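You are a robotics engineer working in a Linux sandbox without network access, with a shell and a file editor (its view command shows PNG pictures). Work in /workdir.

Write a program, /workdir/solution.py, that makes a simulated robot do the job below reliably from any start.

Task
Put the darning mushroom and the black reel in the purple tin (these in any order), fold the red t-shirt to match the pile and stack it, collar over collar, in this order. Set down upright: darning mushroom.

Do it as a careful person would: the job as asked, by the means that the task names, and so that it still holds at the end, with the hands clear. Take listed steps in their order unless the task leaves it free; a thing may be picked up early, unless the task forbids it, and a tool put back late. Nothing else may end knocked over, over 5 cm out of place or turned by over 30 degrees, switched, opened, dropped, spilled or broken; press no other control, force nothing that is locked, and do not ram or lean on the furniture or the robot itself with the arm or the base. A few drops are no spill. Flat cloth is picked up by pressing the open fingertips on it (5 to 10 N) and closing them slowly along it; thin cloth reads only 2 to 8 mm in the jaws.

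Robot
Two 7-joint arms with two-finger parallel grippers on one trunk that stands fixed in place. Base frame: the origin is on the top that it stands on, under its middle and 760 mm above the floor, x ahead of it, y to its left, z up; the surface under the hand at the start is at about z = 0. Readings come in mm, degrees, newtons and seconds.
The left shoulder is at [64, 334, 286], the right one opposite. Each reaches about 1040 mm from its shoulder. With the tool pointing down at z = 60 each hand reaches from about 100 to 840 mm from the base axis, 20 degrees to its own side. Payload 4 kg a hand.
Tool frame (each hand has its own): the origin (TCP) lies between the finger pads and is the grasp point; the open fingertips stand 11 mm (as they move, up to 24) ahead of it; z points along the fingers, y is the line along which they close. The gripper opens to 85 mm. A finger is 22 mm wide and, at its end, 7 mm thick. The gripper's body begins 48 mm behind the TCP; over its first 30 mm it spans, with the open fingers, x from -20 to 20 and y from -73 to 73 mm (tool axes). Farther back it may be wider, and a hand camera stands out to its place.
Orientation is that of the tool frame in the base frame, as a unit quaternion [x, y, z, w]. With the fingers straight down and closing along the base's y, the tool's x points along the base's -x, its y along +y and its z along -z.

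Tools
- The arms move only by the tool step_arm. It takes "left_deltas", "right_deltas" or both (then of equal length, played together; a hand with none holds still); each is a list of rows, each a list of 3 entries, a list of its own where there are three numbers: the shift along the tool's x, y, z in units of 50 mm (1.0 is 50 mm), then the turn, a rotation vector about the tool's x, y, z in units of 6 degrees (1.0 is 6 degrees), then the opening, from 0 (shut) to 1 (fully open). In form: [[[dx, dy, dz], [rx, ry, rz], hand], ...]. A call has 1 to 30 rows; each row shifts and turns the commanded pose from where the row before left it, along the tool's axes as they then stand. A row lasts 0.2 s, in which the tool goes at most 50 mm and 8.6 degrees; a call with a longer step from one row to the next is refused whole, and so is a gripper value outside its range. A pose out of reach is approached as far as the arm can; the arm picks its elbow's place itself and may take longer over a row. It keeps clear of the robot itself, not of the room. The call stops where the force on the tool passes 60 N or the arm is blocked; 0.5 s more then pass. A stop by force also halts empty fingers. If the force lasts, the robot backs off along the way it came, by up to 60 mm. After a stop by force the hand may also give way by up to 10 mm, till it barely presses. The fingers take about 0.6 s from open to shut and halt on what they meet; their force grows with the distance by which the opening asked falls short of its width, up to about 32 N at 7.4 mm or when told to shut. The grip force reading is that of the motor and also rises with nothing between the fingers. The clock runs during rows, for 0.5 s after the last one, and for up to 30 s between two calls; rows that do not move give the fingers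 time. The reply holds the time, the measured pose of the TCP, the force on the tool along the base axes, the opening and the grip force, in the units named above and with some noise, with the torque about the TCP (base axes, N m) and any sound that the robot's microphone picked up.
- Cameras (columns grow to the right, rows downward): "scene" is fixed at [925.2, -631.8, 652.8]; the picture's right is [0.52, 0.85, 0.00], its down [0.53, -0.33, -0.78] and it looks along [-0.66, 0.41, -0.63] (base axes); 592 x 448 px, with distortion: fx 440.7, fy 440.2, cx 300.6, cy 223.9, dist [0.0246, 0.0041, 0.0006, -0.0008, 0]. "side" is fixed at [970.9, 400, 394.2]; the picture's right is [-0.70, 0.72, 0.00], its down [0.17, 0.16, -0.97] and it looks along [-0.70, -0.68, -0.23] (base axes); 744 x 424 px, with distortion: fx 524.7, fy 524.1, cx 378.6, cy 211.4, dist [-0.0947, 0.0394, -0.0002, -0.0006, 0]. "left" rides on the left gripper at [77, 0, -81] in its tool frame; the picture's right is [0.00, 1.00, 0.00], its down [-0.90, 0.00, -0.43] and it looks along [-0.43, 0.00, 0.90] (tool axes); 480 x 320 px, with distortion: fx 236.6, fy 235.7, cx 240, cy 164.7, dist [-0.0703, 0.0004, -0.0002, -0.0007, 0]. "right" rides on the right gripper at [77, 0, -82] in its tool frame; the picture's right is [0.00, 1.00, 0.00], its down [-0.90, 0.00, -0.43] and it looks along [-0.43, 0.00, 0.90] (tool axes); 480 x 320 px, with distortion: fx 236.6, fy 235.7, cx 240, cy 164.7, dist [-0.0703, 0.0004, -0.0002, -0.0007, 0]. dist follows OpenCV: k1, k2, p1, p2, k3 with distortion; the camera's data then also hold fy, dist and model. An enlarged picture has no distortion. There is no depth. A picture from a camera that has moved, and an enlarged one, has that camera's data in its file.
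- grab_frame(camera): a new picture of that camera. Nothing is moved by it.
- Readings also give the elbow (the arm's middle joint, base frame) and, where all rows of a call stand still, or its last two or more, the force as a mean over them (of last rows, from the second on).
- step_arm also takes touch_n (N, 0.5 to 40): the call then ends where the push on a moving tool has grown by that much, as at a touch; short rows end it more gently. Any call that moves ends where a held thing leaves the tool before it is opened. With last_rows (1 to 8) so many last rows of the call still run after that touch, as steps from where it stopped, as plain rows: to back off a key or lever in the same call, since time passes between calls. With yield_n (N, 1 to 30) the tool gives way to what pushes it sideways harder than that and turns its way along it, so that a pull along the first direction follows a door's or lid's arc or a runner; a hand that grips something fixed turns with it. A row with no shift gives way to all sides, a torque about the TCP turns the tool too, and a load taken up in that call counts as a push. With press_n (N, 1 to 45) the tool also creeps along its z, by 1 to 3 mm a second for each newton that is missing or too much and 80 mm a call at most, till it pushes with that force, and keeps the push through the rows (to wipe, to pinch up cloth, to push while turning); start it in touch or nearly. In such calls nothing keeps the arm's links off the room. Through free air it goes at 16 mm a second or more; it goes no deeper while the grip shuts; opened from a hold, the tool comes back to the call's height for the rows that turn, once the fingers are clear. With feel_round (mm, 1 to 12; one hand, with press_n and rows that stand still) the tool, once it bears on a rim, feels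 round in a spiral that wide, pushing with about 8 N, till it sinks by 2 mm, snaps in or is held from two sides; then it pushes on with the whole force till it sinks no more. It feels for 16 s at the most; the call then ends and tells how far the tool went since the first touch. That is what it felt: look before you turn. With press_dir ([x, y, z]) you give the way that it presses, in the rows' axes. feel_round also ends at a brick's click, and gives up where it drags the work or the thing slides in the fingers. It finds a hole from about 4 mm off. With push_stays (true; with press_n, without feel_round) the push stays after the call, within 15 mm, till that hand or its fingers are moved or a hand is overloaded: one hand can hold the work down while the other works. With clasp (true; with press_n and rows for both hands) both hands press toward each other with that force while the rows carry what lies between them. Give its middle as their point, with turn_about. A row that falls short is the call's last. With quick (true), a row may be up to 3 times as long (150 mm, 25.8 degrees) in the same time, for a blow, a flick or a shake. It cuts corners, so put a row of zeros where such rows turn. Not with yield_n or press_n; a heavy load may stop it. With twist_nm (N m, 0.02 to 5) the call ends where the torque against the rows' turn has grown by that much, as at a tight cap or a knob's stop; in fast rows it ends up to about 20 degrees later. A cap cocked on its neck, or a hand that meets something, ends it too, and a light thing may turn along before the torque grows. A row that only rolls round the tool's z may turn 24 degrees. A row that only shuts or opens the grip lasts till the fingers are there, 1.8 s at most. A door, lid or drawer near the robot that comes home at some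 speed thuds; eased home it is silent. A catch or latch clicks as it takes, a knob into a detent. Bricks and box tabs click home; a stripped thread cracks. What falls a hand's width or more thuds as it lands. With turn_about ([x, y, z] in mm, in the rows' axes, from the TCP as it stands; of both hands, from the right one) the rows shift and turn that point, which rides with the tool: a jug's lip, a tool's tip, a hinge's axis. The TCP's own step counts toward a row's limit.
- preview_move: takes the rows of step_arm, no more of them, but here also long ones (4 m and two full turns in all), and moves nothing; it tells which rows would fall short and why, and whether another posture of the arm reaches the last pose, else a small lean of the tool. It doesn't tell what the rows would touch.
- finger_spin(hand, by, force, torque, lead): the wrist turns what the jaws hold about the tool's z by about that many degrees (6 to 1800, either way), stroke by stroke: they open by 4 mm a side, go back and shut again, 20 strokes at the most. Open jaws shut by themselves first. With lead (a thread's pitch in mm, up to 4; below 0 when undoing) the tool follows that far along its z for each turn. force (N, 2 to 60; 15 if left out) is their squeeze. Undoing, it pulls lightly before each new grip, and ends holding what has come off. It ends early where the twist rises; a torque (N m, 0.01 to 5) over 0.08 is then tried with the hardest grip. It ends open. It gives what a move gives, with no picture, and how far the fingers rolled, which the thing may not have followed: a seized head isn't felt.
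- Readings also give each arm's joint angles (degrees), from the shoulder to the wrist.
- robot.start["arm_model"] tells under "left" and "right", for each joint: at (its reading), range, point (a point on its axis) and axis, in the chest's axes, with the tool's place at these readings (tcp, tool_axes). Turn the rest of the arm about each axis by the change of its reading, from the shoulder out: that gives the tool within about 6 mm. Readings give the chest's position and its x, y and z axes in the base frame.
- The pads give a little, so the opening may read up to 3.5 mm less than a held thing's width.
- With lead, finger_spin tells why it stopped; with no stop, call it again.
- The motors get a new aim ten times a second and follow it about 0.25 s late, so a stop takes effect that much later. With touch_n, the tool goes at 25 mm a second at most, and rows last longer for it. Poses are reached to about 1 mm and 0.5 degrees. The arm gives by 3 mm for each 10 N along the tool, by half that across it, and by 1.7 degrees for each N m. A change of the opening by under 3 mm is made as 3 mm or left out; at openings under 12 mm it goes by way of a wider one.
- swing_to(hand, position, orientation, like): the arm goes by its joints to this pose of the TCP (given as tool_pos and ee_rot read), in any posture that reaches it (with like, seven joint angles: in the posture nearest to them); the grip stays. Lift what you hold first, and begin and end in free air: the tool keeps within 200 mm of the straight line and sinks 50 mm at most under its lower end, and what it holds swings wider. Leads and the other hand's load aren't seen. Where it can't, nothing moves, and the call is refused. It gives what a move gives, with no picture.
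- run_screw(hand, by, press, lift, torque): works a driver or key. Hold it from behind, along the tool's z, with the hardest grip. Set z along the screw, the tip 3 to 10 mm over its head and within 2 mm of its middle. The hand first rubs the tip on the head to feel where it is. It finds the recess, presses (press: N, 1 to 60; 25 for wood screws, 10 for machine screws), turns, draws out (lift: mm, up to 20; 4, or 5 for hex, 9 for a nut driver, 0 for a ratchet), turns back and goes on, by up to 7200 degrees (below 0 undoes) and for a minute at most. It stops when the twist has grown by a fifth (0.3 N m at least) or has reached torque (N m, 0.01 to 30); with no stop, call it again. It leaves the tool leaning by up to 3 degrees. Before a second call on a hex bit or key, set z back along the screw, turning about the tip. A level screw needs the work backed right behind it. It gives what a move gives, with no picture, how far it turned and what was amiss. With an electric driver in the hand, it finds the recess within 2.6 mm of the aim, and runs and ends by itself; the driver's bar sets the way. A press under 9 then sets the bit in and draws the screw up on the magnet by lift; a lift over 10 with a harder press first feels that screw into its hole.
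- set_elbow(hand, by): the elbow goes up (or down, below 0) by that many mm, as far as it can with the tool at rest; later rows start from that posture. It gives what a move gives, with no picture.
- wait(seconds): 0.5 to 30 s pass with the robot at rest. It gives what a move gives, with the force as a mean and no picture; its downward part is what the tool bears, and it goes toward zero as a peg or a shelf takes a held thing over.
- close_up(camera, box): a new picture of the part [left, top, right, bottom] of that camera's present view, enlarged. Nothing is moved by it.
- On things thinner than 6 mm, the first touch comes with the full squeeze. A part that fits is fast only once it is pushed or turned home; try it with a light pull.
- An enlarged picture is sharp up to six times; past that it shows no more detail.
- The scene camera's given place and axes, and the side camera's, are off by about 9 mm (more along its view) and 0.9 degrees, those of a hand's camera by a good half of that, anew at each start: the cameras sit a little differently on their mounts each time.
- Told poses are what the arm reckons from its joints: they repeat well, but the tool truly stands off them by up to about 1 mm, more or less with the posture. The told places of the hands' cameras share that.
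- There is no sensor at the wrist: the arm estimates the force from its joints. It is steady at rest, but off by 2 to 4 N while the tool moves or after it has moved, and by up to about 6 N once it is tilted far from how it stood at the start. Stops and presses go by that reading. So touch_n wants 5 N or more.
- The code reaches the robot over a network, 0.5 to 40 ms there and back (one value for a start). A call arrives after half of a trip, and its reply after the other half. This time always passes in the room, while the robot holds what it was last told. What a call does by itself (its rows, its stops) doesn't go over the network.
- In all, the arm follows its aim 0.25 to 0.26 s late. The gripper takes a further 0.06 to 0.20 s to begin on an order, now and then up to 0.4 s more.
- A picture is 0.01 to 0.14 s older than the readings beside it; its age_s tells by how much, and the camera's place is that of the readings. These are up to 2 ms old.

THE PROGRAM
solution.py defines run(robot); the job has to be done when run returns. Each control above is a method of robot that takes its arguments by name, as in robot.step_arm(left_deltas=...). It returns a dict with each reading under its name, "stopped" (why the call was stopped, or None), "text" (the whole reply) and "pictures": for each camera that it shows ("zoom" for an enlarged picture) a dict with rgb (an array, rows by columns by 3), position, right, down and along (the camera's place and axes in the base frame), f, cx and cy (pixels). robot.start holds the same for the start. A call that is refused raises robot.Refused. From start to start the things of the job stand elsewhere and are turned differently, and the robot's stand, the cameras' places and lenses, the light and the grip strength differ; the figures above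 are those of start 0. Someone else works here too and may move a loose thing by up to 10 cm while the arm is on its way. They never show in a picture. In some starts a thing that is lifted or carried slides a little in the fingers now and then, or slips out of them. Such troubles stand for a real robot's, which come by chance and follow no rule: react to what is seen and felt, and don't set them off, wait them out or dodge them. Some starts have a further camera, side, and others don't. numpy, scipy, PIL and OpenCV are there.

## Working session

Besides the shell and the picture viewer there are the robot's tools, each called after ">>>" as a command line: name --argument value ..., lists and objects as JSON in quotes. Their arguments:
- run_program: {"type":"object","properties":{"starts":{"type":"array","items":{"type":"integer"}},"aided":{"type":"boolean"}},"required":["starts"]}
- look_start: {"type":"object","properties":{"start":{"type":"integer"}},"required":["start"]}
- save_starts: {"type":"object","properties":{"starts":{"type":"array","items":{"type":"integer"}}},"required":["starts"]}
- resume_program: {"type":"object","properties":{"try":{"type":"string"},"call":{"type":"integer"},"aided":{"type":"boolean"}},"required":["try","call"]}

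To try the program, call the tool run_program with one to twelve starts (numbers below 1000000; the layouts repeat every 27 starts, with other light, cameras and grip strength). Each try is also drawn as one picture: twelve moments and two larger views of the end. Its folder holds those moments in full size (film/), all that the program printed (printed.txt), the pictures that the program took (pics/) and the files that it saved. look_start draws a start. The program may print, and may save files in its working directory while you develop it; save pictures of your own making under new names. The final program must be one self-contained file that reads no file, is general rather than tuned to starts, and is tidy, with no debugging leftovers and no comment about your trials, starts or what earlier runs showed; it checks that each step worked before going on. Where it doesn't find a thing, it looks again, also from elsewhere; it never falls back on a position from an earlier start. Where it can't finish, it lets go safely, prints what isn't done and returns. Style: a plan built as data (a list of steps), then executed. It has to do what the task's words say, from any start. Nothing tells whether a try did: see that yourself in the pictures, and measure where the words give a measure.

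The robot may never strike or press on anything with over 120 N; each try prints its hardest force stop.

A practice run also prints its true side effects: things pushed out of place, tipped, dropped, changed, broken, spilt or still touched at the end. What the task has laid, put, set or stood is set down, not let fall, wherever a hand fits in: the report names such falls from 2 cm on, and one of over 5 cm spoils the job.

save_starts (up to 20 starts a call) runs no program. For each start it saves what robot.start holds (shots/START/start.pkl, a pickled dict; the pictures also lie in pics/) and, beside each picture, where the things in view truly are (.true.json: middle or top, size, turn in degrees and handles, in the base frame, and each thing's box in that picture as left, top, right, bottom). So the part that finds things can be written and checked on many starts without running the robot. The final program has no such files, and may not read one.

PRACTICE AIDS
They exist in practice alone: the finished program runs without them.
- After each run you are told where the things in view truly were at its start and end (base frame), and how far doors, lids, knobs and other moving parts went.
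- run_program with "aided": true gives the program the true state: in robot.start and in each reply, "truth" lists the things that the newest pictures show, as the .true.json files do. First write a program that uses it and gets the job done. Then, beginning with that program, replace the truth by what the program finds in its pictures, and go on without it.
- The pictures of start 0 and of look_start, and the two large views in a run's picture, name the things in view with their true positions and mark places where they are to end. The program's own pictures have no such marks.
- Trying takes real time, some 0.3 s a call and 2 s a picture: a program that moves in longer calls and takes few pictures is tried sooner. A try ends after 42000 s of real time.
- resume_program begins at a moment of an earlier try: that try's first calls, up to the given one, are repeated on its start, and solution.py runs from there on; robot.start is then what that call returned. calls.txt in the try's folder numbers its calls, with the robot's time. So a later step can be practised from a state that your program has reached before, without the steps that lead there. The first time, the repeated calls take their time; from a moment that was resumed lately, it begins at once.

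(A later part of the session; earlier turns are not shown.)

```bash
cd /workdir; cat src/e_tin.py; cat /tmp/e1.py; grep -E '^(FIND|##|  \. stow|  \. approach|  !)' runs/027_start1100/log.txt | head -40 | cut -c1-200
```

```text
# ---------------------------------------------------------------- the tin

BOARD_TOP, TIN_FLOOR, TIN_RIM, TIN_SIZE = 9.0, 13.0, 45.0, np.array([150.0, 100.0])
MATCH, SLOT, HOVER = 0.58, 31.0, 47.0
MUSHROOM_PROFILE = ((0, 26), (6, 27), (15, 10), (64, 11))
REEL_RINGS = ((0, 2, 4, 5, 6.5, 9.5, 11.5, 12.5), (-0.7, -0.55, 0.9, 0.6, -0.3, -0.3, 0.8, 0.85))


def find_mushroom(view, near, radius, base):
    """Its place, by the outline that it has in this view when it stands, and the match from 0 to 1."""
    sheet, patch, place = Sheet(near, radius + 70, 1.5), Sheet((0, 0), 120, 1.5), near
    rgb, seen = view.from_above(sheet, base)
    evidence = opened(is_pale_wood(rgb) & seen, 3).astype(np.float32)
    for reach in (radius, 15):
        eye = view.position - np.r_[place, base]
        rims = [(ring(np.zeros(2), r, 16) * eye[2] - eye[:2] * h) / (eye[2] - h) for h, r in MUSHROOM_PROFILE]
        solid = np.any([patch.fill(convex_hull(np.r_[a, b])) for a, b in zip(rims, rims[1:])], 0)
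        around = between(patch.distance(solid), 4, 15)
        score = cv2.filter2D(evidence, -1, (solid / solid.sum() - 2 * around / around.sum()).astype(np.float32))
        score[norm(sheet.points - place) > reach] = -1
        place = sheet.points[score > score.max() - 0.02].mean(0)
    return place, score.max()


def find_reel(view, near, radius, base):
    """Its place, by the light and dark rings on its top, and the match from 0 to 1."""
    sheet, radii = Sheet(near, radius + 15, 0.75), norm(Sheet((0, 0), 12.75, 0.75).points)
    rgb, seen = view.from_above(sheet, base + 40)
    light, (warm, yellow, _) = np.log(rgb.sum(-1) + 9), tints(rgb)
    weights = (radii < 12.5) / np.maximum(radii, 2)
    weights /= weights.sum()
    rings = np.interp(radii, *REEL_RINGS)
    rings -= (weights * rings).sum()

    def mean(image, factor=1.0):
        return cv2.filter2D(image.astype(np.float32), -1, (weights * factor).astype(np.float32))

    score = mean(light, rings) / np.sqrt((mean(light ** 2) - mean(light) ** 2 + 0.01) * (weights * rings ** 2).sum())
    score[(norm(sheet.points - near) > radius) | (mean(seen) < 0.6) | (mean(np.hypot(warm, yellow)) > 0.35)] = 0
    return sheet.points.reshape(-1, 2)[score.argmax()], score.max()


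@dataclass(frozen=True)
class Thing:
    """A round thing that stands upright; its profile lists (height, radius) from the foot up."""
    name: str
    find: object
    profile: tuple
    grip_height: float
    grip_width: float


MUSHROOM = Thing("darning mushroom", find_mushroom, MUSHROOM_PROFILE, 50, 21)
REEL = Thing("black reel", find_reel, ((0, 13), (40, 13)), 33, 25)


class Tin:
    """Puts things into the purple tin."""

    def __init__(self, eyes):
        self.eyes, self.arms, self.planner = eyes, eyes.arms, eyes.planner
        self.frame = Frame(eyes.search(is_purple, TIN_RIM, TIN_SIZE.prod()), np.array([1.0, 0.0]))
        self.places = {}

    def level(self, place):
        return TIN_FLOOR if (np.abs(self.frame.local(place)) < TIN_SIZE / 2 - 8).all() else BOARD_TOP

    def track(self, view):
        """Fits the tin's rim to a view that may show only a part of it; tells whether it shows enough."""
        sheet = Sheet(self.frame.origin, 220, 2.0)
        rgb, seen = view.from_above(sheet, TIN_RIM)
        purple = is_purple(rgb) & seen
        if sheet.area(purple) < 0.09 * TIN_SIZE.prod():
            return False
        outside = seen & ~ndimage.binary_fill_holes(purple) & ~is_pale_wood(rgb)
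        evidence, patch, fits = (purple - 0.5 * outside).astype(np.float32), Sheet((0, 0), 120, 2.0), []
        eye = view.position - np.r_[self.frame.origin, BOARD_TOP]
        for angle in heading(self.frame.axis) + np.arange(-90, 90, 3):
            rim = corners_of(Frame(np.zeros(2), toward(angle)), *TIN_SIZE)
            foot = 0.96 * rim + (eye[:2] - rim) * (TIN_RIM - BOARD_TOP) / eye[2]
            solid = patch.fill(convex_hull(np.r_[rim, foot]))
            score = cv2.filter2D(evidence, -1, solid.astype(np.float32))
            score -= 3 * norm(sheet.points - self.frame.origin).clip(0, 60)
            fits.append((score.max(), Frame(sheet.points[score > score.max() - 3].mean(0), toward(angle))))
        before, stowed = self.frame, list(filter(self.is_stowed, self.places))
        self.frame = max(fits, key=lambda fit: fit[0])[1]
        if norm(self.frame.origin - before.origin) > 15:
            self.places.update({thing: self.frame.at(*before.local(self.places[thing])) for thing in stowed})
        return True

    def locate(self, thing, view, near, radius):
        """Notes the thing's place if this view shows it standing; tells whether it does."""
        place, match = thing.find(view, near, radius, self.level(near))
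        if match > MATCH:
            self.places[thing] = thing.find(view, place, 15, self.level(place))[0]
        return match > MATCH

    def look_closely(self, thing, hand, view, others=()):
        """Enlarges the likeliest part of a view, and then the other parts, till one shows the thing."""
        spots = [thing.find(view, self.frame.origin, 290, BOARD_TOP)[0], *others]
        return any(self.locate(thing, self.eyes.close_up(hand, view, at_level(ring(spot, 100), BOARD_TOP)), spot, 150)
                   for spot in spots)

    def look_for(self, thing):
        """Finds the tin and a thing in or around it, from above and then from other sides."""
        for shift in np.r_[np.zeros((1, 2)), ring(np.zeros(2), 150, 4)]:
            centre = (self.places.get(thing, self.frame.origin) + self.frame.origin) / 2 + shift
            hand, view = self.eyes.overlook(at_level(ring(centre, 180), BOARD_TOP), (420, 480))
            if not self.track(view):
                self.frame = Frame(self.eyes.search(is_purple, TIN_RIM, TIN_SIZE.prod()), self.frame.axis)
            elif self.look_closely(thing, hand, view, ring(self.frame.origin, 140, 5)):
                self.look_closely(REEL if thing == MUSHROOM else MUSHROOM, hand, view)
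                return
        raise Trouble(f"the {thing.name} is not to be seen standing")

    def target(self, thing):
        """The half of the tin that is farther from the other thing, be that inside or still outside."""
        others = [place for other, place in self.places.items() if other != thing] or [self.frame.at(SLOT)]
        return max((self.frame.at(way * SLOT) for way in (1, -1)), key=lambda half: norm(half - others[0]))

    def obstacles(self, thing):
        """The place, radius and top of each part of the rim and of the other thing."""
        rim = corners_of(self.frame, *TIN_SIZE)
        obstacles = [(a + share * (b - a), 4, TIN_RIM) for a, b in zip(rim, np.roll(rim, 1, 0))
                     for share in np.arange(0, 1, 0.1)]
        return obstacles + [(spot, radius, self.level(spot) + height) for other, spot in self.places.items()
                            for height, radius in other.profile[1:] if other != thing]

    def grasp_options(self, hand, thing, place, base, yaw, leans):
        """Costs of holding the thing there with the hand leaning about its closing line, and the aim."""
        tilts = leans[:, None] * toward(yaw)
        axes = tool_axes(yaw, tilts)
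        centre = np.r_[place, base + thing.grip_height]
        aim = Aim(centre + FINGERTIP * axes[..., 2], yaw, thing.grip_width + 28, tilts=tilts)
        half = aim.gap / 2
        fingers = centre + np.array([(x, side * y, z) for x in (-13, 13) for side in (1, -1) for y, z in (
            (half + 7, 22), (half + 12, 0), (half + 24, -20), (66, -45), (73, -70))]) @ axes.transpose(0, 2, 1)
        room = np.min([np.hypot((norm(fingers[..., :2] - spot) - radius).clip(0), (fingers[..., 2] - top).clip(0))
                       for spot, radius, top in self.obstacles(thing)], (0, 2))
        raised = replace(aim, point=aim.point + [0, 0, 70])
        return (np.maximum(self.planner.options(hand, aim)[1], self.planner.options(hand, raised)[1])
                + over(14 - room, 6)), aim

    def plan(self, thing, hands):
        """The hand and its poses for taking the thing and for setting it down, with the same lean."""
        leans, best = np.arange(-48.0, 49, 6), None
        place, target = self.places[thing], self.target(thing)
        for hand in hands:
            yaws = self.planner.bearing(hand, place) + np.arange(-150, 151, 15)
            picks = [self.grasp_options(hand, thing, place, self.level(place), yaw, leans) for yaw in yaws]
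            puts = [self.grasp_options(hand, thing, target, TIN_FLOOR, yaw, leans) for yaw in yaws]
            for (pick_cost, pick), (put_cost, put) in itertools.product(picks, puts):
                cost = (pick_cost + put_cost + abs(put.yaw - pick.yaw) / 120
                        + abs(pick.yaw - self.arms.pose[hand][YAW]) / 300)
                if best is None or cost.min() < best[0]:
                    best = cost.min(), hand, *(aim.pose(cost.argmin()) for aim in (pick, put))
        if best[0] > 4 * FEASIBLE:
            raise Trouble(f"no hand can get at the {thing.name}")
        return best[1:]

    def approach(self, thing):
        """Hovers just over the thing until a last look finds it under the fingers."""
        for _ in range(3):
            planned = self.places[thing]
            hand, pick, put = self.plan(thing, HANDS)
            self.arms.travel({hand: moved(pick, up=HOVER)}, later=[{hand: pick}, {hand: put}])
            if not self.locate(thing, self.eyes.view(hand), planned, 70):
                break
            if norm(self.places[thing] - planned) < 18:
                return hand, moved(pick, self.places[thing] - planned), put
        raise Trouble(f"the {thing.name} is not where it was seen")

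    def check_hold(self, hand, thing):
        if abs(self.arms.gap(hand) - thing.grip_width) > 8:
            raise Trouble(f"the {thing.name} is not in the fingers")

    def is_stowed(self, thing):
        return thing in self.places and self.level(self.places[thing]) == TIN_FLOOR

    def pick_up(self, thing, hand, pick):
        arms = self.arms
        arms.move({hand: moved(pick, up=HOVER)}, {hand: moved(pick, up=12)}, {hand: pick}, step=25)
        if abs(arms.gap(hand) - pick[GAP]) > 3 or norm(arms.force(hand)) > 15:
            arms.shift([hand], up=HOVER + 20)
            raise Trouble(f"a finger has met the {thing.name}")
        arms.shift([hand], gap=thing.grip_width + 6)
        arms.shift([hand], gap=0)
        self.check_hold(hand, thing)

    def retrack(self, hand, higher):
        """Finds the tin again from the carrying hand, if need be from a higher pose."""
        if not self.track(self.eyes.view(hand)):
            self.arms.carry([{hand: higher}])
            if not self.track(self.eyes.view(hand)):
                raise Trouble("the tin is out of sight")

    def set_down(self, thing, hand, put):
        """Carries the held thing low over what is in its way and stands it in the tin, wherever that now is."""
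        arms, target = self.arms, self.target(thing)
        way = np.linspace(self.places[thing], target, 30)
        tops = [top for spot, radius, top in self.obstacles(thing) if norm(way - spot).min() < radius + 36]
        clear = max(tops + [TIN_RIM]) + 13 - TIN_FLOOR
        arms.move({hand: moved(arms.pose[hand], up=clear + 4)}, {hand: moved(put, up=clear)}, step=22)
        touches = []
        for inward in (0.0, 0.25, 0.5):
            self.check_hold(hand, thing)
            self.retrack(hand, moved(put, up=clear + 130))
            place = moved(put, self.target(thing) + inward * (self.frame.origin - self.target(thing)) - target)
            arms.move({hand: moved(place, up=clear)}, step=15)
            arms.move({hand: moved(place, up=-14)}, step=3, touch_n=5)
            touches.append(arms.pose[hand][2] - put[2])
            if touches[-1] < 7 or len(touches) == 3 or len(touches) == 2 and np.ptp(touches) < 2.5:
                break
            arms.move({hand: moved(place, up=clear)}, step=22)
        arms.shift([hand], gap=thing.grip_width + 14, rows=3)
        arms.shift([hand], up=90, step=25)

    def stow(self, thing):
        self.look_for(thing)
        if not self.is_stowed(thing):
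            hand, pick, put = self.approach(thing)
            self.pick_up(thing, hand, pick)
            self.set_down(thing, hand, moved(put, gap=0))
            if not self.locate(thing, self.eyes.view(hand), self.target(thing), 40):
                self.look_for(thing)
        if not self.is_stowed(thing):
            raise Trouble(f"the {thing.name} is not seen standing in the tin")


exec(open('/tmp/ed1.py').read().split('\nsub(')[0].split('\ncut(')[0]) if False else None
def sub(f,a,b):
    p='/workdir/src/'+f+'.py'; s=open(p).read(); assert s.count(a)==1,(f,a,s.count(a)); open(p,'w').write(s.replace(a,b))
def cut(f,a,z,new):
    p='/workdir/src/'+f+'.py'; s=open(p).read(); assert s.count(a)==1,(f,a,s.count(a)); i=s.index(a); j=s.index(z,i) if z else len(s); open(p,'w').write(s[:i]+new+s[j:])
FIND p006_things_zleft.pkl darning mushroom True [193, -123] 0.94 true [199.0, -119.0, 41.0] 0
FIND p007_things_zleft.pkl black reel True [217, -51] 0.82 true [221.0, -47.0, 29.0] 0
  . approach t=11.8 swing [10s] l [192 -123 180 166 0 0] F[1 1 -1] g40.3 j[71 28 -4 90 2 62 118] like[74 27 0 90 0 62 120]
  . approach t=12.9 n3 [4s] l [193 -124 82 166 0 0] F[-1 0 0] g49.3 j[72 35 -3 98 2 47 119] 
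FIND p008_approach_left.pkl darning mushroom True [199, -119] 0.86 true [199.0, -119.0, 41.0] 0
  . stow t=14.3 n4 [4s] l [199 -119 34 166 0 0] F[1 1 -1] g49.3 j[70 40 -3 100 3 40 119] 
  . stow t=15.4 n1 [3s] l [199 -119 35 166 0 0] F[0 0 0] g27.2 j[70 40 -3 100 3 40 119] 
  . stow t=16.5 n1 [4s] l [199 -119 35 166 0 0] F[0 1 0] g21.3 j[70 40 -3 100 3 40 119] 
  . stow t=19.4 n11 [10s] l [330 -217 84 166 0 0] F[1 0 0] g21.3 j[62 51 -3 64 2 65 129] 
  . stow t=20.4 n1 [3s] l [332 -215 83 166 0 0] F[-1 0 0] g21.3 j[62 51 -3 65 2 65 129] 
  . stow t=24.4 n20 [13s] l [332 -216 39 166 0 0] F[1 0 1] g21.3 j[62 54 -4 67 3 59 129] 
  ! stopped in row 18 (left hand): the force on the tool changed by as much as was asked; the commanded pose now lies on the row's line, as far along as the tool got
  . stow t=26.3 n3 [8s] l [332 -215 39 166 0 0] F[0 0 0] g35.3 j[62 54 -4 67 3 59 129] 
  . stow t=27.6 n4 [4s] l [332 -215 129 166 0 0] F[0 1 -2] g35.3 j[61 48 -5 61 4 71 128] 
FIND p010_stow_left.pkl darning mushroom True [331, -215] 0.82 true [332.0, -215.0, 45.0] 0
FIND p012_things_zleft.pkl black reel True [218, -50] 0.81 true [221.0, -47.0, 29.0] 0
FIND p013_things_zleft.pkl darning mushroom True [330, -217] 0.82 true [332.0, -215.0, 45.0] 0
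  . approach t=35.4 swing [9s] l [218 -50 180 173 0 0] F[-1 1 -2] g40.0 j[65 20 -3 102 1 58 119] like[67 20 0 102 0 58 120]
  . approach t=36.5 n3 [5s] l [218 -50 65 173 0 0] F[1 2 0] g53.5 j[65 31 -4 111 4 38 117] 
FIND p014_approach_left.pkl black reel True [222, -54] 0.86 true [225.0, -63.0, 29.0] 0
  . stow t=37.8 n4 [6s] l [222 -54 18 173 0 0] F[0 1 -1] g53.5 j[65 37 -2 112 3 31 117] 
  . stow t=39.0 n1 [4s] l [222 -54 18 173 0 0] F[0 1 -1] g31.1 j[65 37 -2 112 3 31 117] 
  . stow t=40.1 n1 [5s] l [222 -54 18 173 0 0] F[0 1 -1] g0.0 j[65 37 -2 112 3 31 117] 
## stand the black reel in the tin: the black reel is not in the fingers
FIND p018_things_zleft.pkl black reel True [232, -106] 0.79 true [235.0, -104.0, 29.0] 0
FIND p019_things_zleft.pkl darning mushroom True [331, -217] 0.82 true [332.0, -215.0, 45.0] 0
  . approach t=53.9 swing [17s] l [233 -106 180 -54 0 0] F[0 0 0] g42.3 j[68 27 0 91 0 62 -15] like[68 27 0 91 0 62 -15]
  . approach t=55.0 n3 [5s] l [233 -106 66 -54 0 0] F[1 2 0] g53.5 j[68 36 -1 99 1 44 -16] 
FIND p020_approach_left.pkl black reel True [237, -106] 0.88 true [235.0, -104.0, 29.0] 0
  . stow t=56.4 n4 [5s] l [238 -107 18 -54 0 0] F[0 1 0] g53.5 j[67 42 -1 101 1 38 -15] 
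  . stow t=57.3 n1 [3s] l [238 -107 18 -54 0 0] F[-1 1 -1] g30.8 j[67 42 -1 101 1 37 -15] 
  . stow t=58.2 n1 [5s] l [238 -107 18 -54 0 0] F[-1 1 0] g24.9 j[67 42 -1 101 1 37 -15] 
  . stow t=60.1 n7 [12s] l [285 -170 67 -54 0 0] F[0 1 -2] g24.9 j[65 44 -1 82 1 54 -13] 
  . stow t=61.2 n1 [6s] l [288 -168 67 -54 0 0] F[0 1 -2] g24.9 j[64 44 -1 82 1 54 -12] 
  . stow t=65.2 n20 [21s] l [288 -168 22 -54 0 0] F[-1 1 -1] g24.9 j[64 48 -1 84 1 48 -12] 
  ! stopped in row 18 (left hand): the force on the tool changed by as much as was asked; the commanded pose now lies on the row's line, as far along as the tool got
  . stow t=66.5 n3 [7s] l [288 -168 22 -54 0 0] F[-1 1 -1] g38.9 j[64 48 -1 84 1 48 -12] 
  . stow t=67.8 n4 [4s] l [288 -169 111 -54 0 0] F[1 1 -2] g38.9 j[64 41 -2 79 1 60 -13] 
FIND p022_stow_left.pkl black reel True [289, -168] 0.91 true [286.0, -166.0, 33.0] 0
  ! stopped in row 7 (right hand): the force on the tool changed by as much as was asked; the commanded pose now lies on the row's line, as far along as the tool got
```

```bash
cd /workdir; wc -l src/*; cat src/a_base* src/b_arms*
```

```text
   118 src/a_base.py
   382 src/b_arms.py
   270 src/c_sight.py
   150 src/d_shirt.py
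   229 src/e_tin.py
    69 src/f_desk.py
   366 src/g_cloth.py
   285 src/h_spread.py
   198 src/i_fold.py
    76 src/j_job.py
  2143 total
"""Put the darning mushroom and the black reel in the purple tin, then fold the red t-shirt onto the pile.

Lengths are in mm and angles in degrees, in the robot's base frame. A hand's pose is the vector
(x, y, z, yaw, tilt_x, tilt_y, opening): the place of its shut fingertips, the heading of its camera
side, and the lean of its fingers from straight down.
"""
import itertools
import re
from contextlib import suppress
from dataclasses import dataclass, replace
from functools import partial

import cv2
import numpy as np
from scipy import ndimage, optimize
from scipy.spatial.transform import Rotation

HANDS = ("left", "right")
YAW, TILT, GAP = 3, slice(4, 6), 6
OPEN = 85.0


class Trouble(Exception):
    """A step did not go as planned."""


class Shortfall(Trouble):
    """An arm did not get to where it was sent."""


class Untidy(Trouble):
    """The shirt does not lie as a step needs it or should have left it."""


# ---------------------------------------------------------------- geometry

def wrap(angle, period=360):
    return (angle + period / 2) % period - period / 2


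def norm(v):
    return np.linalg.norm(v, axis=-1)


def unit(v):
    v = np.asarray(v, float)
    return v / np.maximum(norm(v), 1e-9)[..., None]


def dot(a, b):
    return np.sum(a * b, axis=-1)


def heading(v):
    return np.degrees(np.arctan2(v[..., 1], v[..., 0]))


def toward(angle):
    return np.stack([np.cos(np.radians(angle)), np.sin(np.radians(angle))], -1)


def left_of(v):
    return np.stack([-v[..., 1], v[..., 0]], -1)


def over(value, scale):
    """A penalty that is zero up to 0 and reaches one at the scale."""
    return (np.maximum(value, 0) / scale) ** 2


@dataclass
class Frame:
    """A place and a direction on the table; origin and axis may also be arrays of many."""
    origin: np.ndarray
    axis: np.ndarray

    def at(self, along, across=0.0):
        return self.origin + along * self.axis + across * left_of(self.axis)

    def turned(self, vector):
        return vector[0] * self.axis + vector[1] * left_of(self.axis)

    def local(self, points):
        offset = points - self.origin
        return np.stack([dot(offset, self.axis), dot(offset, left_of(self.axis))], -1)


class Sheet:
    """A square raster on a level plane, with rows along x and columns along y."""

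    def __init__(self, centre, half, step):
        self.corner, self.step = np.asarray(centre[:2], float) - half, step
        ticks = np.arange(0, 2 * half + step, step)
        self.points = self.corner + np.stack(np.meshgrid(ticks, ticks, indexing="ij"), -1)

    def read(self, image, points):
        index = np.rint((points - self.corner) / self.step).astype(int).clip(0, len(image) - 1)
        return image[index[..., 0], index[..., 1]]

    def fill(self, polygon):
        image = np.zeros(self.points.shape[:2], np.uint8)
        corners = (np.asarray(polygon) - self.corner)[:, ::-1] / self.step
        return cv2.fillPoly(image, [np.rint(corners * 16).astype(np.int32)], 1, shift=4) > 0

    def distance(self, mask):
        """Distance from the mask, negative inside it."""
        def depth(m):
            return cv2.distanceTransform(m.astype(np.uint8), cv2.DIST_L2, 5).clip(0, 1e4)
        return (depth(~mask) - depth(mask) + np.where(mask, 0.5, -0.5)) * self.step

    def outline(self, mask):
        contours = cv2.findContours(mask.astype(np.uint8), cv2.RETR_EXTERNAL, cv2.CHAIN_APPROX_NONE)[0]
        return self.corner + self.step * max(contours, key=len)[:, 0, ::-1]

    def area(self, mask):
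        return mask.sum() * self.step ** 2


# ---------------------------------------------------------------- the arms

UPPER_ARM, FOREARM, WRIST_TO_TCP, FINGERTIP = 421.0, 314.0, 310.0, 24.0
HAND_BALLS = np.array([
    (0, 0, 5, 16), (0, 0, -28, 26), (0, 42, -60, 28), (0, -42, -60, 28), (0, 0, -100, 42), (80, 0, -92, 25),
    (-50, 0, -112, 20), (56, 26, -152, 26), (56, -26, -152, 26), (0, 0, -155, 46), (0, 0, -210, 46),
    (0, 0, -260, 50), (0, 0, -310, 58)], float)
FOREARM_BALLS = np.array([(0.22, 52), (0.48, 58), (0.74, 68), (1.0, 80)])
UPPER_BALLS = np.array([(0.0, 60), (0.27, 60), (0.52, 66), (0.76, 72)])
RADII = np.r_[HAND_BALLS[:, 3], FOREARM_BALLS[:, 1], UPPER_BALLS[:, 1]]
TILT_CHANGES = np.array([t for t in itertools.product(np.arange(-77.0, 78, 7), repeat=2) if np.hypot(*t) < 80])
FEASIBLE, TRANSIT_HEIGHT, CLUTTER_HEIGHT, GIVE = 6.0, 180.0, 70.0, 0.3


def other_hand(hand):
    return HANDS[hand == "left"]


def tool_axes(yaw, tilts):
    tilts = np.atleast_2d(tilts)
    lean = Rotation.from_rotvec(np.c_[tilts[:, 1], -tilts[:, 0], np.zeros(len(tilts))], degrees=True)
    c, s = toward(yaw)
    return lean.as_matrix() @ np.array([[c, s, 0], [s, -c, 0], [0, 0, -1]])


def axes_of(pose):
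    return tool_axes(pose[YAW], pose[TILT])[0]


def tcp_of(pose):
    return pose[:3] - FINGERTIP * axes_of(pose)[:, 2]


def finger_length(gap):
    """How far the fingertips stand ahead of the TCP at this opening."""
    return FINGERTIP - 57 * (1 - np.sqrt(1 - ((gap / 2 - 5) / 57) ** 2))


def lean_of(pose):
    """How far the fingers lean about their closing line."""
    return pose[TILT] @ toward(pose[YAW])


def moved(pose, by=(0.0, 0.0), up=0.0, gap=None):
    return np.r_[pose[:2] + by, pose[2] + up, pose[3:6], pose[GAP] if gap is None else gap]


@dataclass
class Aim:
    """Where a hand has to be; the planner picks a tilt near the liked one, out of `tilts` if these are given."""
    point: np.ndarray
    yaw: float
    gap: float = 0.0
    liked: tuple = (0.0, 0.0)
    tilts: np.ndarray = None
    extra: np.ndarray = 0.0

    def choices(self):
        return self.liked + TILT_CHANGES if self.tilts is None else np.atleast_2d(self.tilts)

    def leans(self):
        return self.choices() @ toward(self.yaw)

    def steadied(self, pose, weight):
        """The aim with a cost for leaning otherwise than in this pose, and a smaller one for pitching."""
        pitches = self.choices() @ toward(self.yaw + 90)
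        return replace(self, extra=self.extra + weight * ((self.leans() - lean_of(pose)) ** 2 + pitches ** 2 / 4))

    def pose(self, index):
        point = self.point if self.point.ndim == 1 else self.point[index]
        return np.r_[point, self.yaw, self.choices()[index], self.gap]


class Planner:
    """Rates and chooses hand poses by the reach of the arms and by the room around them."""

    def __init__(self, start):
        self.shoulder = {}
        for hand in HANDS:
            joints = np.array(start["arm_model"][hand]["point"]) + start["chest position"]
            self.shoulder[hand] = np.r_[joints[0, :2], joints[1, 2]]
        self.columns = [(s[:2], 50.0, s[2] + 50) for s in self.shoulder.values()]
        self.columns += [(np.zeros(2), 60.0, 135.0), (np.zeros(2), 25.0, 1500.0)]
        self.heights = lambda points: CLUTTER_HEIGHT
        self.radii, self.levels = np.arange(10.0, 1300, 10), np.arange(0.0, 601, 50)
        radial = np.c_[np.arange(-45.0, 71, 5), np.zeros(24)]
        spots = np.stack(np.meshgrid(self.radii, [0.0], self.levels, indexing="ij"), -1)[:, 0, :, None]
        strain = self.posture(np.r_[0, 0, self.shoulder["left"][2]], spots, tool_axes(0, radial), 0)[0]
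        self.reach_table = (strain + (radial[:, 0] / 50) ** 2).min(-1)

    @staticmethod
    def posture(shoulder, point, axes, yaw):
        """Strain, elbow and wrist of an arm that holds its elbow up."""
        fingers = axes[..., 2]
        wrist = point - (FINGERTIP + WRIST_TO_TCP) * fingers
        span = wrist - shoulder
        length, radius = norm(span), norm(span[..., :2])
        out = unit(span * [1, 1, 0])
        reach = length.clip(120, UPPER_ARM + FOREARM - 1)
        rise = np.arctan2(span[..., 2], radius) + np.arccos(
            (UPPER_ARM ** 2 + reach ** 2 - FOREARM ** 2) / (2 * UPPER_ARM * reach))
        elbow = shoulder + UPPER_ARM * (np.cos(rise)[..., None] * out + np.sin(rise)[..., None] * [0, 0, 1])
        forearm = unit(wrist - elbow)
        hinge = unit(np.cross(forearm, fingers))
        bend = np.degrees(np.arccos(dot(forearm, fingers).clip(-1, 1)))
        swing = np.degrees(np.arccos(dot(hinge, np.cross([0, 0, 1], out)).clip(-1, 1)))
        roll = np.degrees(np.arctan2(dot(axes[..., 0], hinge), dot(axes[..., 0], np.cross(fingers, hinge))))
        turn = yaw - heading(span)
        roll = np.abs(turn + wrap(roll - turn))
        strain = (over(length - 680, 22) + over(length - 716, 4) + over(305 - length, 25) + over(200 - radius, 80)
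                  + over(bend - 100, 8) + over(30 - bend, 12) + over(swing - 50, 25) + over(roll - 140, 13))
        return strain, elbow, wrist

    def joints(self, hand, pose):
        """Rough joint angles of the posture in which the planner expects an arm to hold this pose."""
        shoulder, axes, sign = self.shoulder[hand], axes_of(pose), -1 if hand == "left" else 1
        _, elbow, wrist = self.posture(shoulder, pose[:3], axes, pose[YAW])
        links = unit([(0, 0, 1), elbow - shoulder, wrist - elbow, axes[:, 2]])
        lift, elbow_bend, wrist_bend = np.degrees(np.arccos(dot(links[1:], links[:-1])))
        plane, lift = heading(wrist - shoulder), lift * np.sign((elbow - shoulder)[:2] @ (wrist - shoulder)[:2])
        return [sign * plane, lift, 0, elbow_bend, 0, wrist_bend, sign * np.clip(pose[YAW] - plane, -170, 170)]

    def reach(self, hand, points, z):
        """A quick rating of many places for one hand, whose arm has to pass the pole and the other arm's foot."""
        shoulder, column = self.shoulder[hand][:2], self.reach_table[:, np.abs(self.levels - z).argmin()]
        span = points - shoulder
        nearest = shoulder + span * (dot(-shoulder, span) / dot(span, span)).clip(0, 1)[..., None]
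        return (np.interp(norm(span), self.radii, column) + over(125 - norm(nearest), 25)
                + over(260 - norm(points - self.shoulder[other_hand(hand)][:2]), 50))

    def reach_of_either(self, points):
        return np.minimum(*(self.reach(hand, points, 0) for hand in HANDS))

    def reach_of_both(self, left, right, z=0):
        """A quick rating of many pairs of places, which also keeps the arms from crossing."""
        from_left, from_right = (unit((left + right) / 2 - self.shoulder[hand][:2]) for hand in HANDS)
        crossing = np.abs(wrap(heading(left - right) - heading(from_right - from_left)))
        return self.reach("left", left, z) + self.reach("right", right, z) + over(crossing - 35, 28)

    def bearing(self, hand, point):
        return heading(np.asarray(point)[:2] - self.shoulder[hand][:2])

    def options(self, hand, aim):
        """For each tilt that an aim leaves to choose, the balls that make up the arm and the cost."""
        tilts = aim.choices()
        axes, shoulder = tool_axes(aim.yaw, tilts), self.shoulder[hand]
        cost, elbow, wrist = self.posture(shoulder, aim.point, axes, aim.yaw)
        balls = np.concatenate([
            aim.point[..., None, :] + (HAND_BALLS[:, :3] - [0, 0, FINGERTIP]) @ axes.transpose(0, 2, 1),
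            wrist[:, None] + FOREARM_BALLS[:, :1] * (elbow - wrist)[:, None],
            shoulder + UPPER_BALLS[:, :1] * (elbow - shoulder)[:, None]], 1)
        for centre, radius, top in self.columns:
            part = slice(-len(UPPER_BALLS) if np.allclose(centre, shoulder[:2]) else None)
            room = np.hypot((norm(balls[:, part, :2] - centre) - radius).clip(0), (balls[:, part, 2] - top).clip(0))
            cost = cost + over(30 - (room - RADII[part]).min(1), 10)
        part = slice(2, len(HAND_BALLS) + 2)
        cost = cost + over(10 - (balls[:, part, 2] - RADII[part] - self.heights(balls[:, part, :2])).min(1), 6)
        return balls, cost + aim.extra + (norm(tilts - aim.liked) / 50) ** 2 + over(norm(tilts) - 78, 3)

    @staticmethod
    def clash(balls, others, margin=42):
        squares = dot(balls, balls)[..., None] + dot(others, others) - 2 * balls @ others.T
        room = np.sqrt(squares.clip(0)) - RADII[:, None] - RADII
        return over(margin - room.min((1, 2)), margin / 3.2)

    def balls(self, hand, pose):
        return self.options(hand, Aim(pose[:3], pose[YAW], tilts=pose[TILT]))[0][0]

    def fit(self, aims, standing=None):
        """Poses for the aimed hands and their cost, with any other hand standing where it is."""
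        options = {hand: self.options(hand, aim) for hand, aim in aims.items()}
        pick = {hand: cost.argmin() for hand, (_, cost) in options.items()}
        balls = {hand: self.balls(hand, pose) for hand, pose in (standing or {}).items() if hand not in aims}
        balls.update({hand: options[hand][0][pick[hand]] for hand in aims})
        clash = self.clash(balls["left"][None], balls["right"])[0] if len(balls) == 2 else 0.0
        for weight in (0.03, 0.2, 1.0) if clash > 0.05 else ():
            for hand, (shapes, cost) in options.items():
                clashes = self.clash(shapes, balls[other_hand(hand)])
                pick[hand] = (cost + weight * clashes).argmin()
                balls[hand], clash = shapes[pick[hand]], clashes[pick[hand]]
        poses = {hand: aim.pose(pick[hand]) for hand, aim in aims.items()}
        return poses, clash + sum(options[hand][1][pick[hand]] for hand in aims)

    def raised(self, hand, pose):
        """The pose lifted into free air."""
        if pose[2] >= TRANSIT_HEIGHT:
            return pose
        return self.fit({hand: Aim(np.r_[pose[:2], TRANSIT_HEIGHT], pose[YAW], pose[GAP], pose[TILT])})[0][hand]

    def ease(self, start, waypoints):
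        """The way with poses put in whose tilts keep the arms in reach and apart."""
        way = []
        for end in waypoints:
            change = {hand: pose - start[hand] for hand, pose in end.items()}
            count = 2 + int(max(max(norm(d[:3]) / 110, abs(d[YAW]) / 45) for d in change.values()))
            for share in np.arange(1, count) / count:
                midway = {hand: start[hand] + share * d for hand, d in change.items()}
                way.append(self.fit({h: Aim(p[:3], p[YAW], p[GAP], p[TILT]) for h, p in midway.items()}, start)[0])
            way.append(end)
            start = {**start, **end}
        return way

    def rests(self, hand, gap):
        """Raised poses ahead of a hand's own shoulder."""
        return [self.fit({hand: Aim(np.r_[self.shoulder[hand][:2] + radius * toward(angle), 420], angle, gap)})[0][hand]
                for angle in np.arange(-45.0, 46, 15) for radius in (380, 500)]

    def aside(self, hand, pose, others, sight=None):
        """The nearest pose that keeps a hand from the other arm's poses and from a camera's lines of sight."""
        poses = [self.raised(hand, pose)] + self.rests(hand, pose[GAP])
        balls = np.array([self.balls(hand, rest) for rest in poses])
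        cost = norm(np.array(poses)[:, :3] - pose[:3]) / 500
        cost += 4 * np.max([self.clash(balls, self.balls(other_hand(hand), other), 80) for other in others], 0)
        if sight is not None:
            room = norm(balls[:, :, None] - sight) - RADII[:, None]
            cost += over(35 - room.min((1, 2)), 20)
        return poses[cost.argmin()]

    def routes(self, start, goal):
        """Lists of (hand, pose) that take the hands to the goal one at a time, those with most room first."""
        def crowding(legs):
            poses, worst = dict(start), 0.0
            for hand, pose in legs:
                other = self.balls(other_hand(hand), poses[other_hand(hand)])
                sweep = np.array([self.balls(hand, midway) for midway in np.linspace(poses[hand], pose, 6)[1:]])
                worst, poses[hand] = max(worst, self.clash(sweep, other).max()), pose
            return worst + 2 * len(legs)

        routes = [[(hand, goal[hand]) for hand in order] for order in itertools.permutations(goal)]
        for hand in goal:
            other = other_hand(hand)
            rests = self.rests(other, start[other][GAP])
            rest = self.aside(other, rests[len(rests) // 2], [start[hand], goal[hand]])
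            routes.append([(other, rest), (hand, goal[hand]), (other, goal.get(other, start[other]))])
        return sorted(routes, key=crowding)


class Arms:
    """Moves the hands through poses and tells when they do not get there."""

    def __init__(self, robot, planner):
        self.robot, self.planner, self.reply = robot, planner, robot.start
        self.pose = {}
        self.accept_measured()

    def measured(self, hand, near_yaw=None):
        axes = Rotation.from_quat(self.reply[hand + "_ee_rot"]).as_matrix()
        point = self.reply[hand + "_tool_pos"] + FINGERTIP * axes[:, 2]
        tilt = unit(axes[:2, 2]) * np.degrees(np.arccos(np.clip(-axes[2, 2], -1, 1)))
        yaw = -heading(axes[:, 0] @ tool_axes(0, tilt)[0])
        near_yaw = self.planner.bearing(hand, point) if near_yaw is None else near_yaw
        return np.r_[point, near_yaw + wrap(yaw - near_yaw), tilt, self.gap(hand)]

    def accept_measured(self):
        for hand in HANDS:
            old = self.pose.get(hand)
            pose = self.measured(hand, None if old is None else old[YAW])
            self.pose[hand] = pose if old is None else moved(pose, gap=old[GAP])

    def gap(self, hand):
        return float(self.reply[hand + "_finger_gap"])

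    def force(self, hand):
        return np.array(self.reply[hand + "_ft_force"], float)

    def now(self, hand):
        return moved(self.measured(hand, self.pose[hand][YAW]), gap=self.pose[hand][GAP])

    def commanded(self, hand):
        """The pose last sent, or the measured one if the hand is farther off than its load explains."""
        shift, turn = self.row(self.pose[hand], self.now(hand))
        astray = max(norm(shift), 1.5 * norm(turn)) > 2.5 + 0.4 * norm(self.force(hand))
        return self.now(hand) if astray else self.pose[hand]

    @staticmethod
    def row(before, after):
        axes = axes_of(before)
        return ((tcp_of(after) - tcp_of(before)) @ axes,
                Rotation.from_matrix(axes.T @ axes_of(after)).as_rotvec(degrees=True))

    def travel(self, goal, later=(), sight=None):
        """Goes through free air; a hand with no goal makes room for this and the later poses of the other."""
        if len(goal) == 1:
            (hand, pose), = goal.items()
            idle = other_hand(hand)
            rest = self.planner.aside(idle, self.pose[idle], [pose] + [poses[hand] for poses in later], sight)
            goal = goal if np.allclose(rest, self.pose[idle]) else {**goal, idle: rest}
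        low = {hand: self.planner.raised(hand, self.pose[hand]) for hand in HANDS if self.pose[hand][2] < 140}
        if low:
            with suppress(Shortfall):
                self.move(low)
        for legs in self.planner.routes(self.pose, {hand: self.planner.raised(hand, goal[hand]) for hand in goal}):
            if all(self.swing(hand, pose) or self.slide(hand, pose) for hand, pose in legs):
                break
        else:
            raise Shortfall("there is no free way for the arms")
        if not all(np.allclose(pose, self.pose[hand]) for hand, pose in goal.items()):
            self.move(goal)

    def swing(self, hand, pose):
        """Takes a hand to a pose by its joints; tells whether the arm found a way."""
        try:
            self.reply = self.robot.swing_to(
                hand=hand, position=tcp_of(pose).tolist(), like=list(map(float, self.planner.joints(hand, pose))),
                orientation=Rotation.from_matrix(axes_of(pose)).as_quat().tolist())
        except self.robot.Refused:
            return False
        self.pose[hand] = moved(pose, gap=self.pose[hand][GAP])
        if self.reply["stopped"]:
            self.accept_measured()
            raise Trouble(self.reply["stopped"])
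        return True

    def slide(self, hand, pose):
        """Takes a hand to a pose in a straight line, if nothing of the robot is in the way; tells whether it did."""
        way = self.planner.ease(self.pose, [{hand: pose}])
        return self.can_follow(way) and self.move(*way)

    def can_follow(self, waypoints):
        """Whether the arms, as they now stand, would get through these waypoints with a slight shortfall at most."""
        track = [waypoints[k] for k in np.unique(np.linspace(0, len(waypoints) - 1, 30).round().astype(int))]
        try:
            text = self.robot.preview_move(**self.deltas(track, limited=False))["text"]
        except self.robot.Refused:
            return True
        shortfalls = re.findall(r"row ([\d, ]+)\(.*?short by ([\d.]+) mm and ([\d.]+) degrees", text)
        return all(rows.count(",") < 3 and float(mm) < 12 and float(degrees) < 10 for rows, mm, degrees in shortfalls)

    def carry(self, waypoints, step=40.0):
        self.move(*self.planner.ease(self.pose, waypoints), step=step)

    def come_down(self, poses):
        """Lowers the hands slowly to these poses, or till they bear on something."""
        if not self.move(poses, step=5, touch_n=10) and len(poses) > 1:
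            for hand in [hand for hand in poses if self.force(hand)[2] < 6]:
                self.move({hand: poses[hand]}, step=5, touch_n=10)

    def shift(self, hands, by=(0.0, 0.0), up=0.0, gap=None, **options):
        return self.move({hand: moved(self.pose[hand], by, up, gap) for hand in hands}, **options)

    def rows(self, start, end, step, least):
        """Poses from start to end, so close together that each is one row."""
        count = least
        while True:
            leg = [{h: start[h] + (end[h] - start[h]) * k / count for h in start} for k in range(count + 1)]
            steps = [self.row(a[h], b[h]) for a, b in zip(leg, leg[1:]) for h in start]
            excess = max(max(norm(shift) / step, norm(turn) / 8.2) for shift, turn in steps)
            if excess <= 1:
                return leg[1:]
            count = max(count + 1, int(count * excess))

    def move(self, *waypoints, step=46.0, rows=1, **options):
        """Runs through waypoints ({hand: pose}); returns False if a touch that was asked for ended it."""
        hands = [hand for hand in HANDS if any(hand in waypoint for waypoint in waypoints)]
        track = [{hand: self.pose[hand] for hand in hands}]
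        for waypoint in waypoints:
            track += self.rows(track[-1], {**track[-1], **waypoint}, step, rows)
        for part in np.array_split(np.array(track[1:]), -(-(len(track) - 1) // 30)):
            self.reply = self.robot.step_arm(**self.deltas(part), **options)
            self.pose.update(part[-1])
            if self.reply["stopped"]:
                self.accept_measured()
                if "touch_n" in options:
                    return False
                raise Trouble(self.reply["stopped"])
            if max(norm(self.now(hand)[:3] - self.pose[hand][:3]) for hand in hands) > 25:
                self.accept_measured()
                raise Shortfall("a hand did not reach its pose")
        return True

    def deltas(self, track, limited=True):
        """The rows of a call that leads through these poses."""
        deltas = {}
        for hand in track[0]:
            poses = [self.commanded(hand)] + [poses[hand] for poses in track]
            deltas[hand + "_deltas"] = [
                [list(shift / max(50.0, limited * norm(shift) * 1.004)),
                 list(turn / max(6.0, limited * norm(turn) / 1.425)), float(np.clip(after[GAP] / OPEN, 0, 1))]
                for (shift, turn), after in zip(map(self.row, poses, poses[1:]), poses[1:])]
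        return deltas
```

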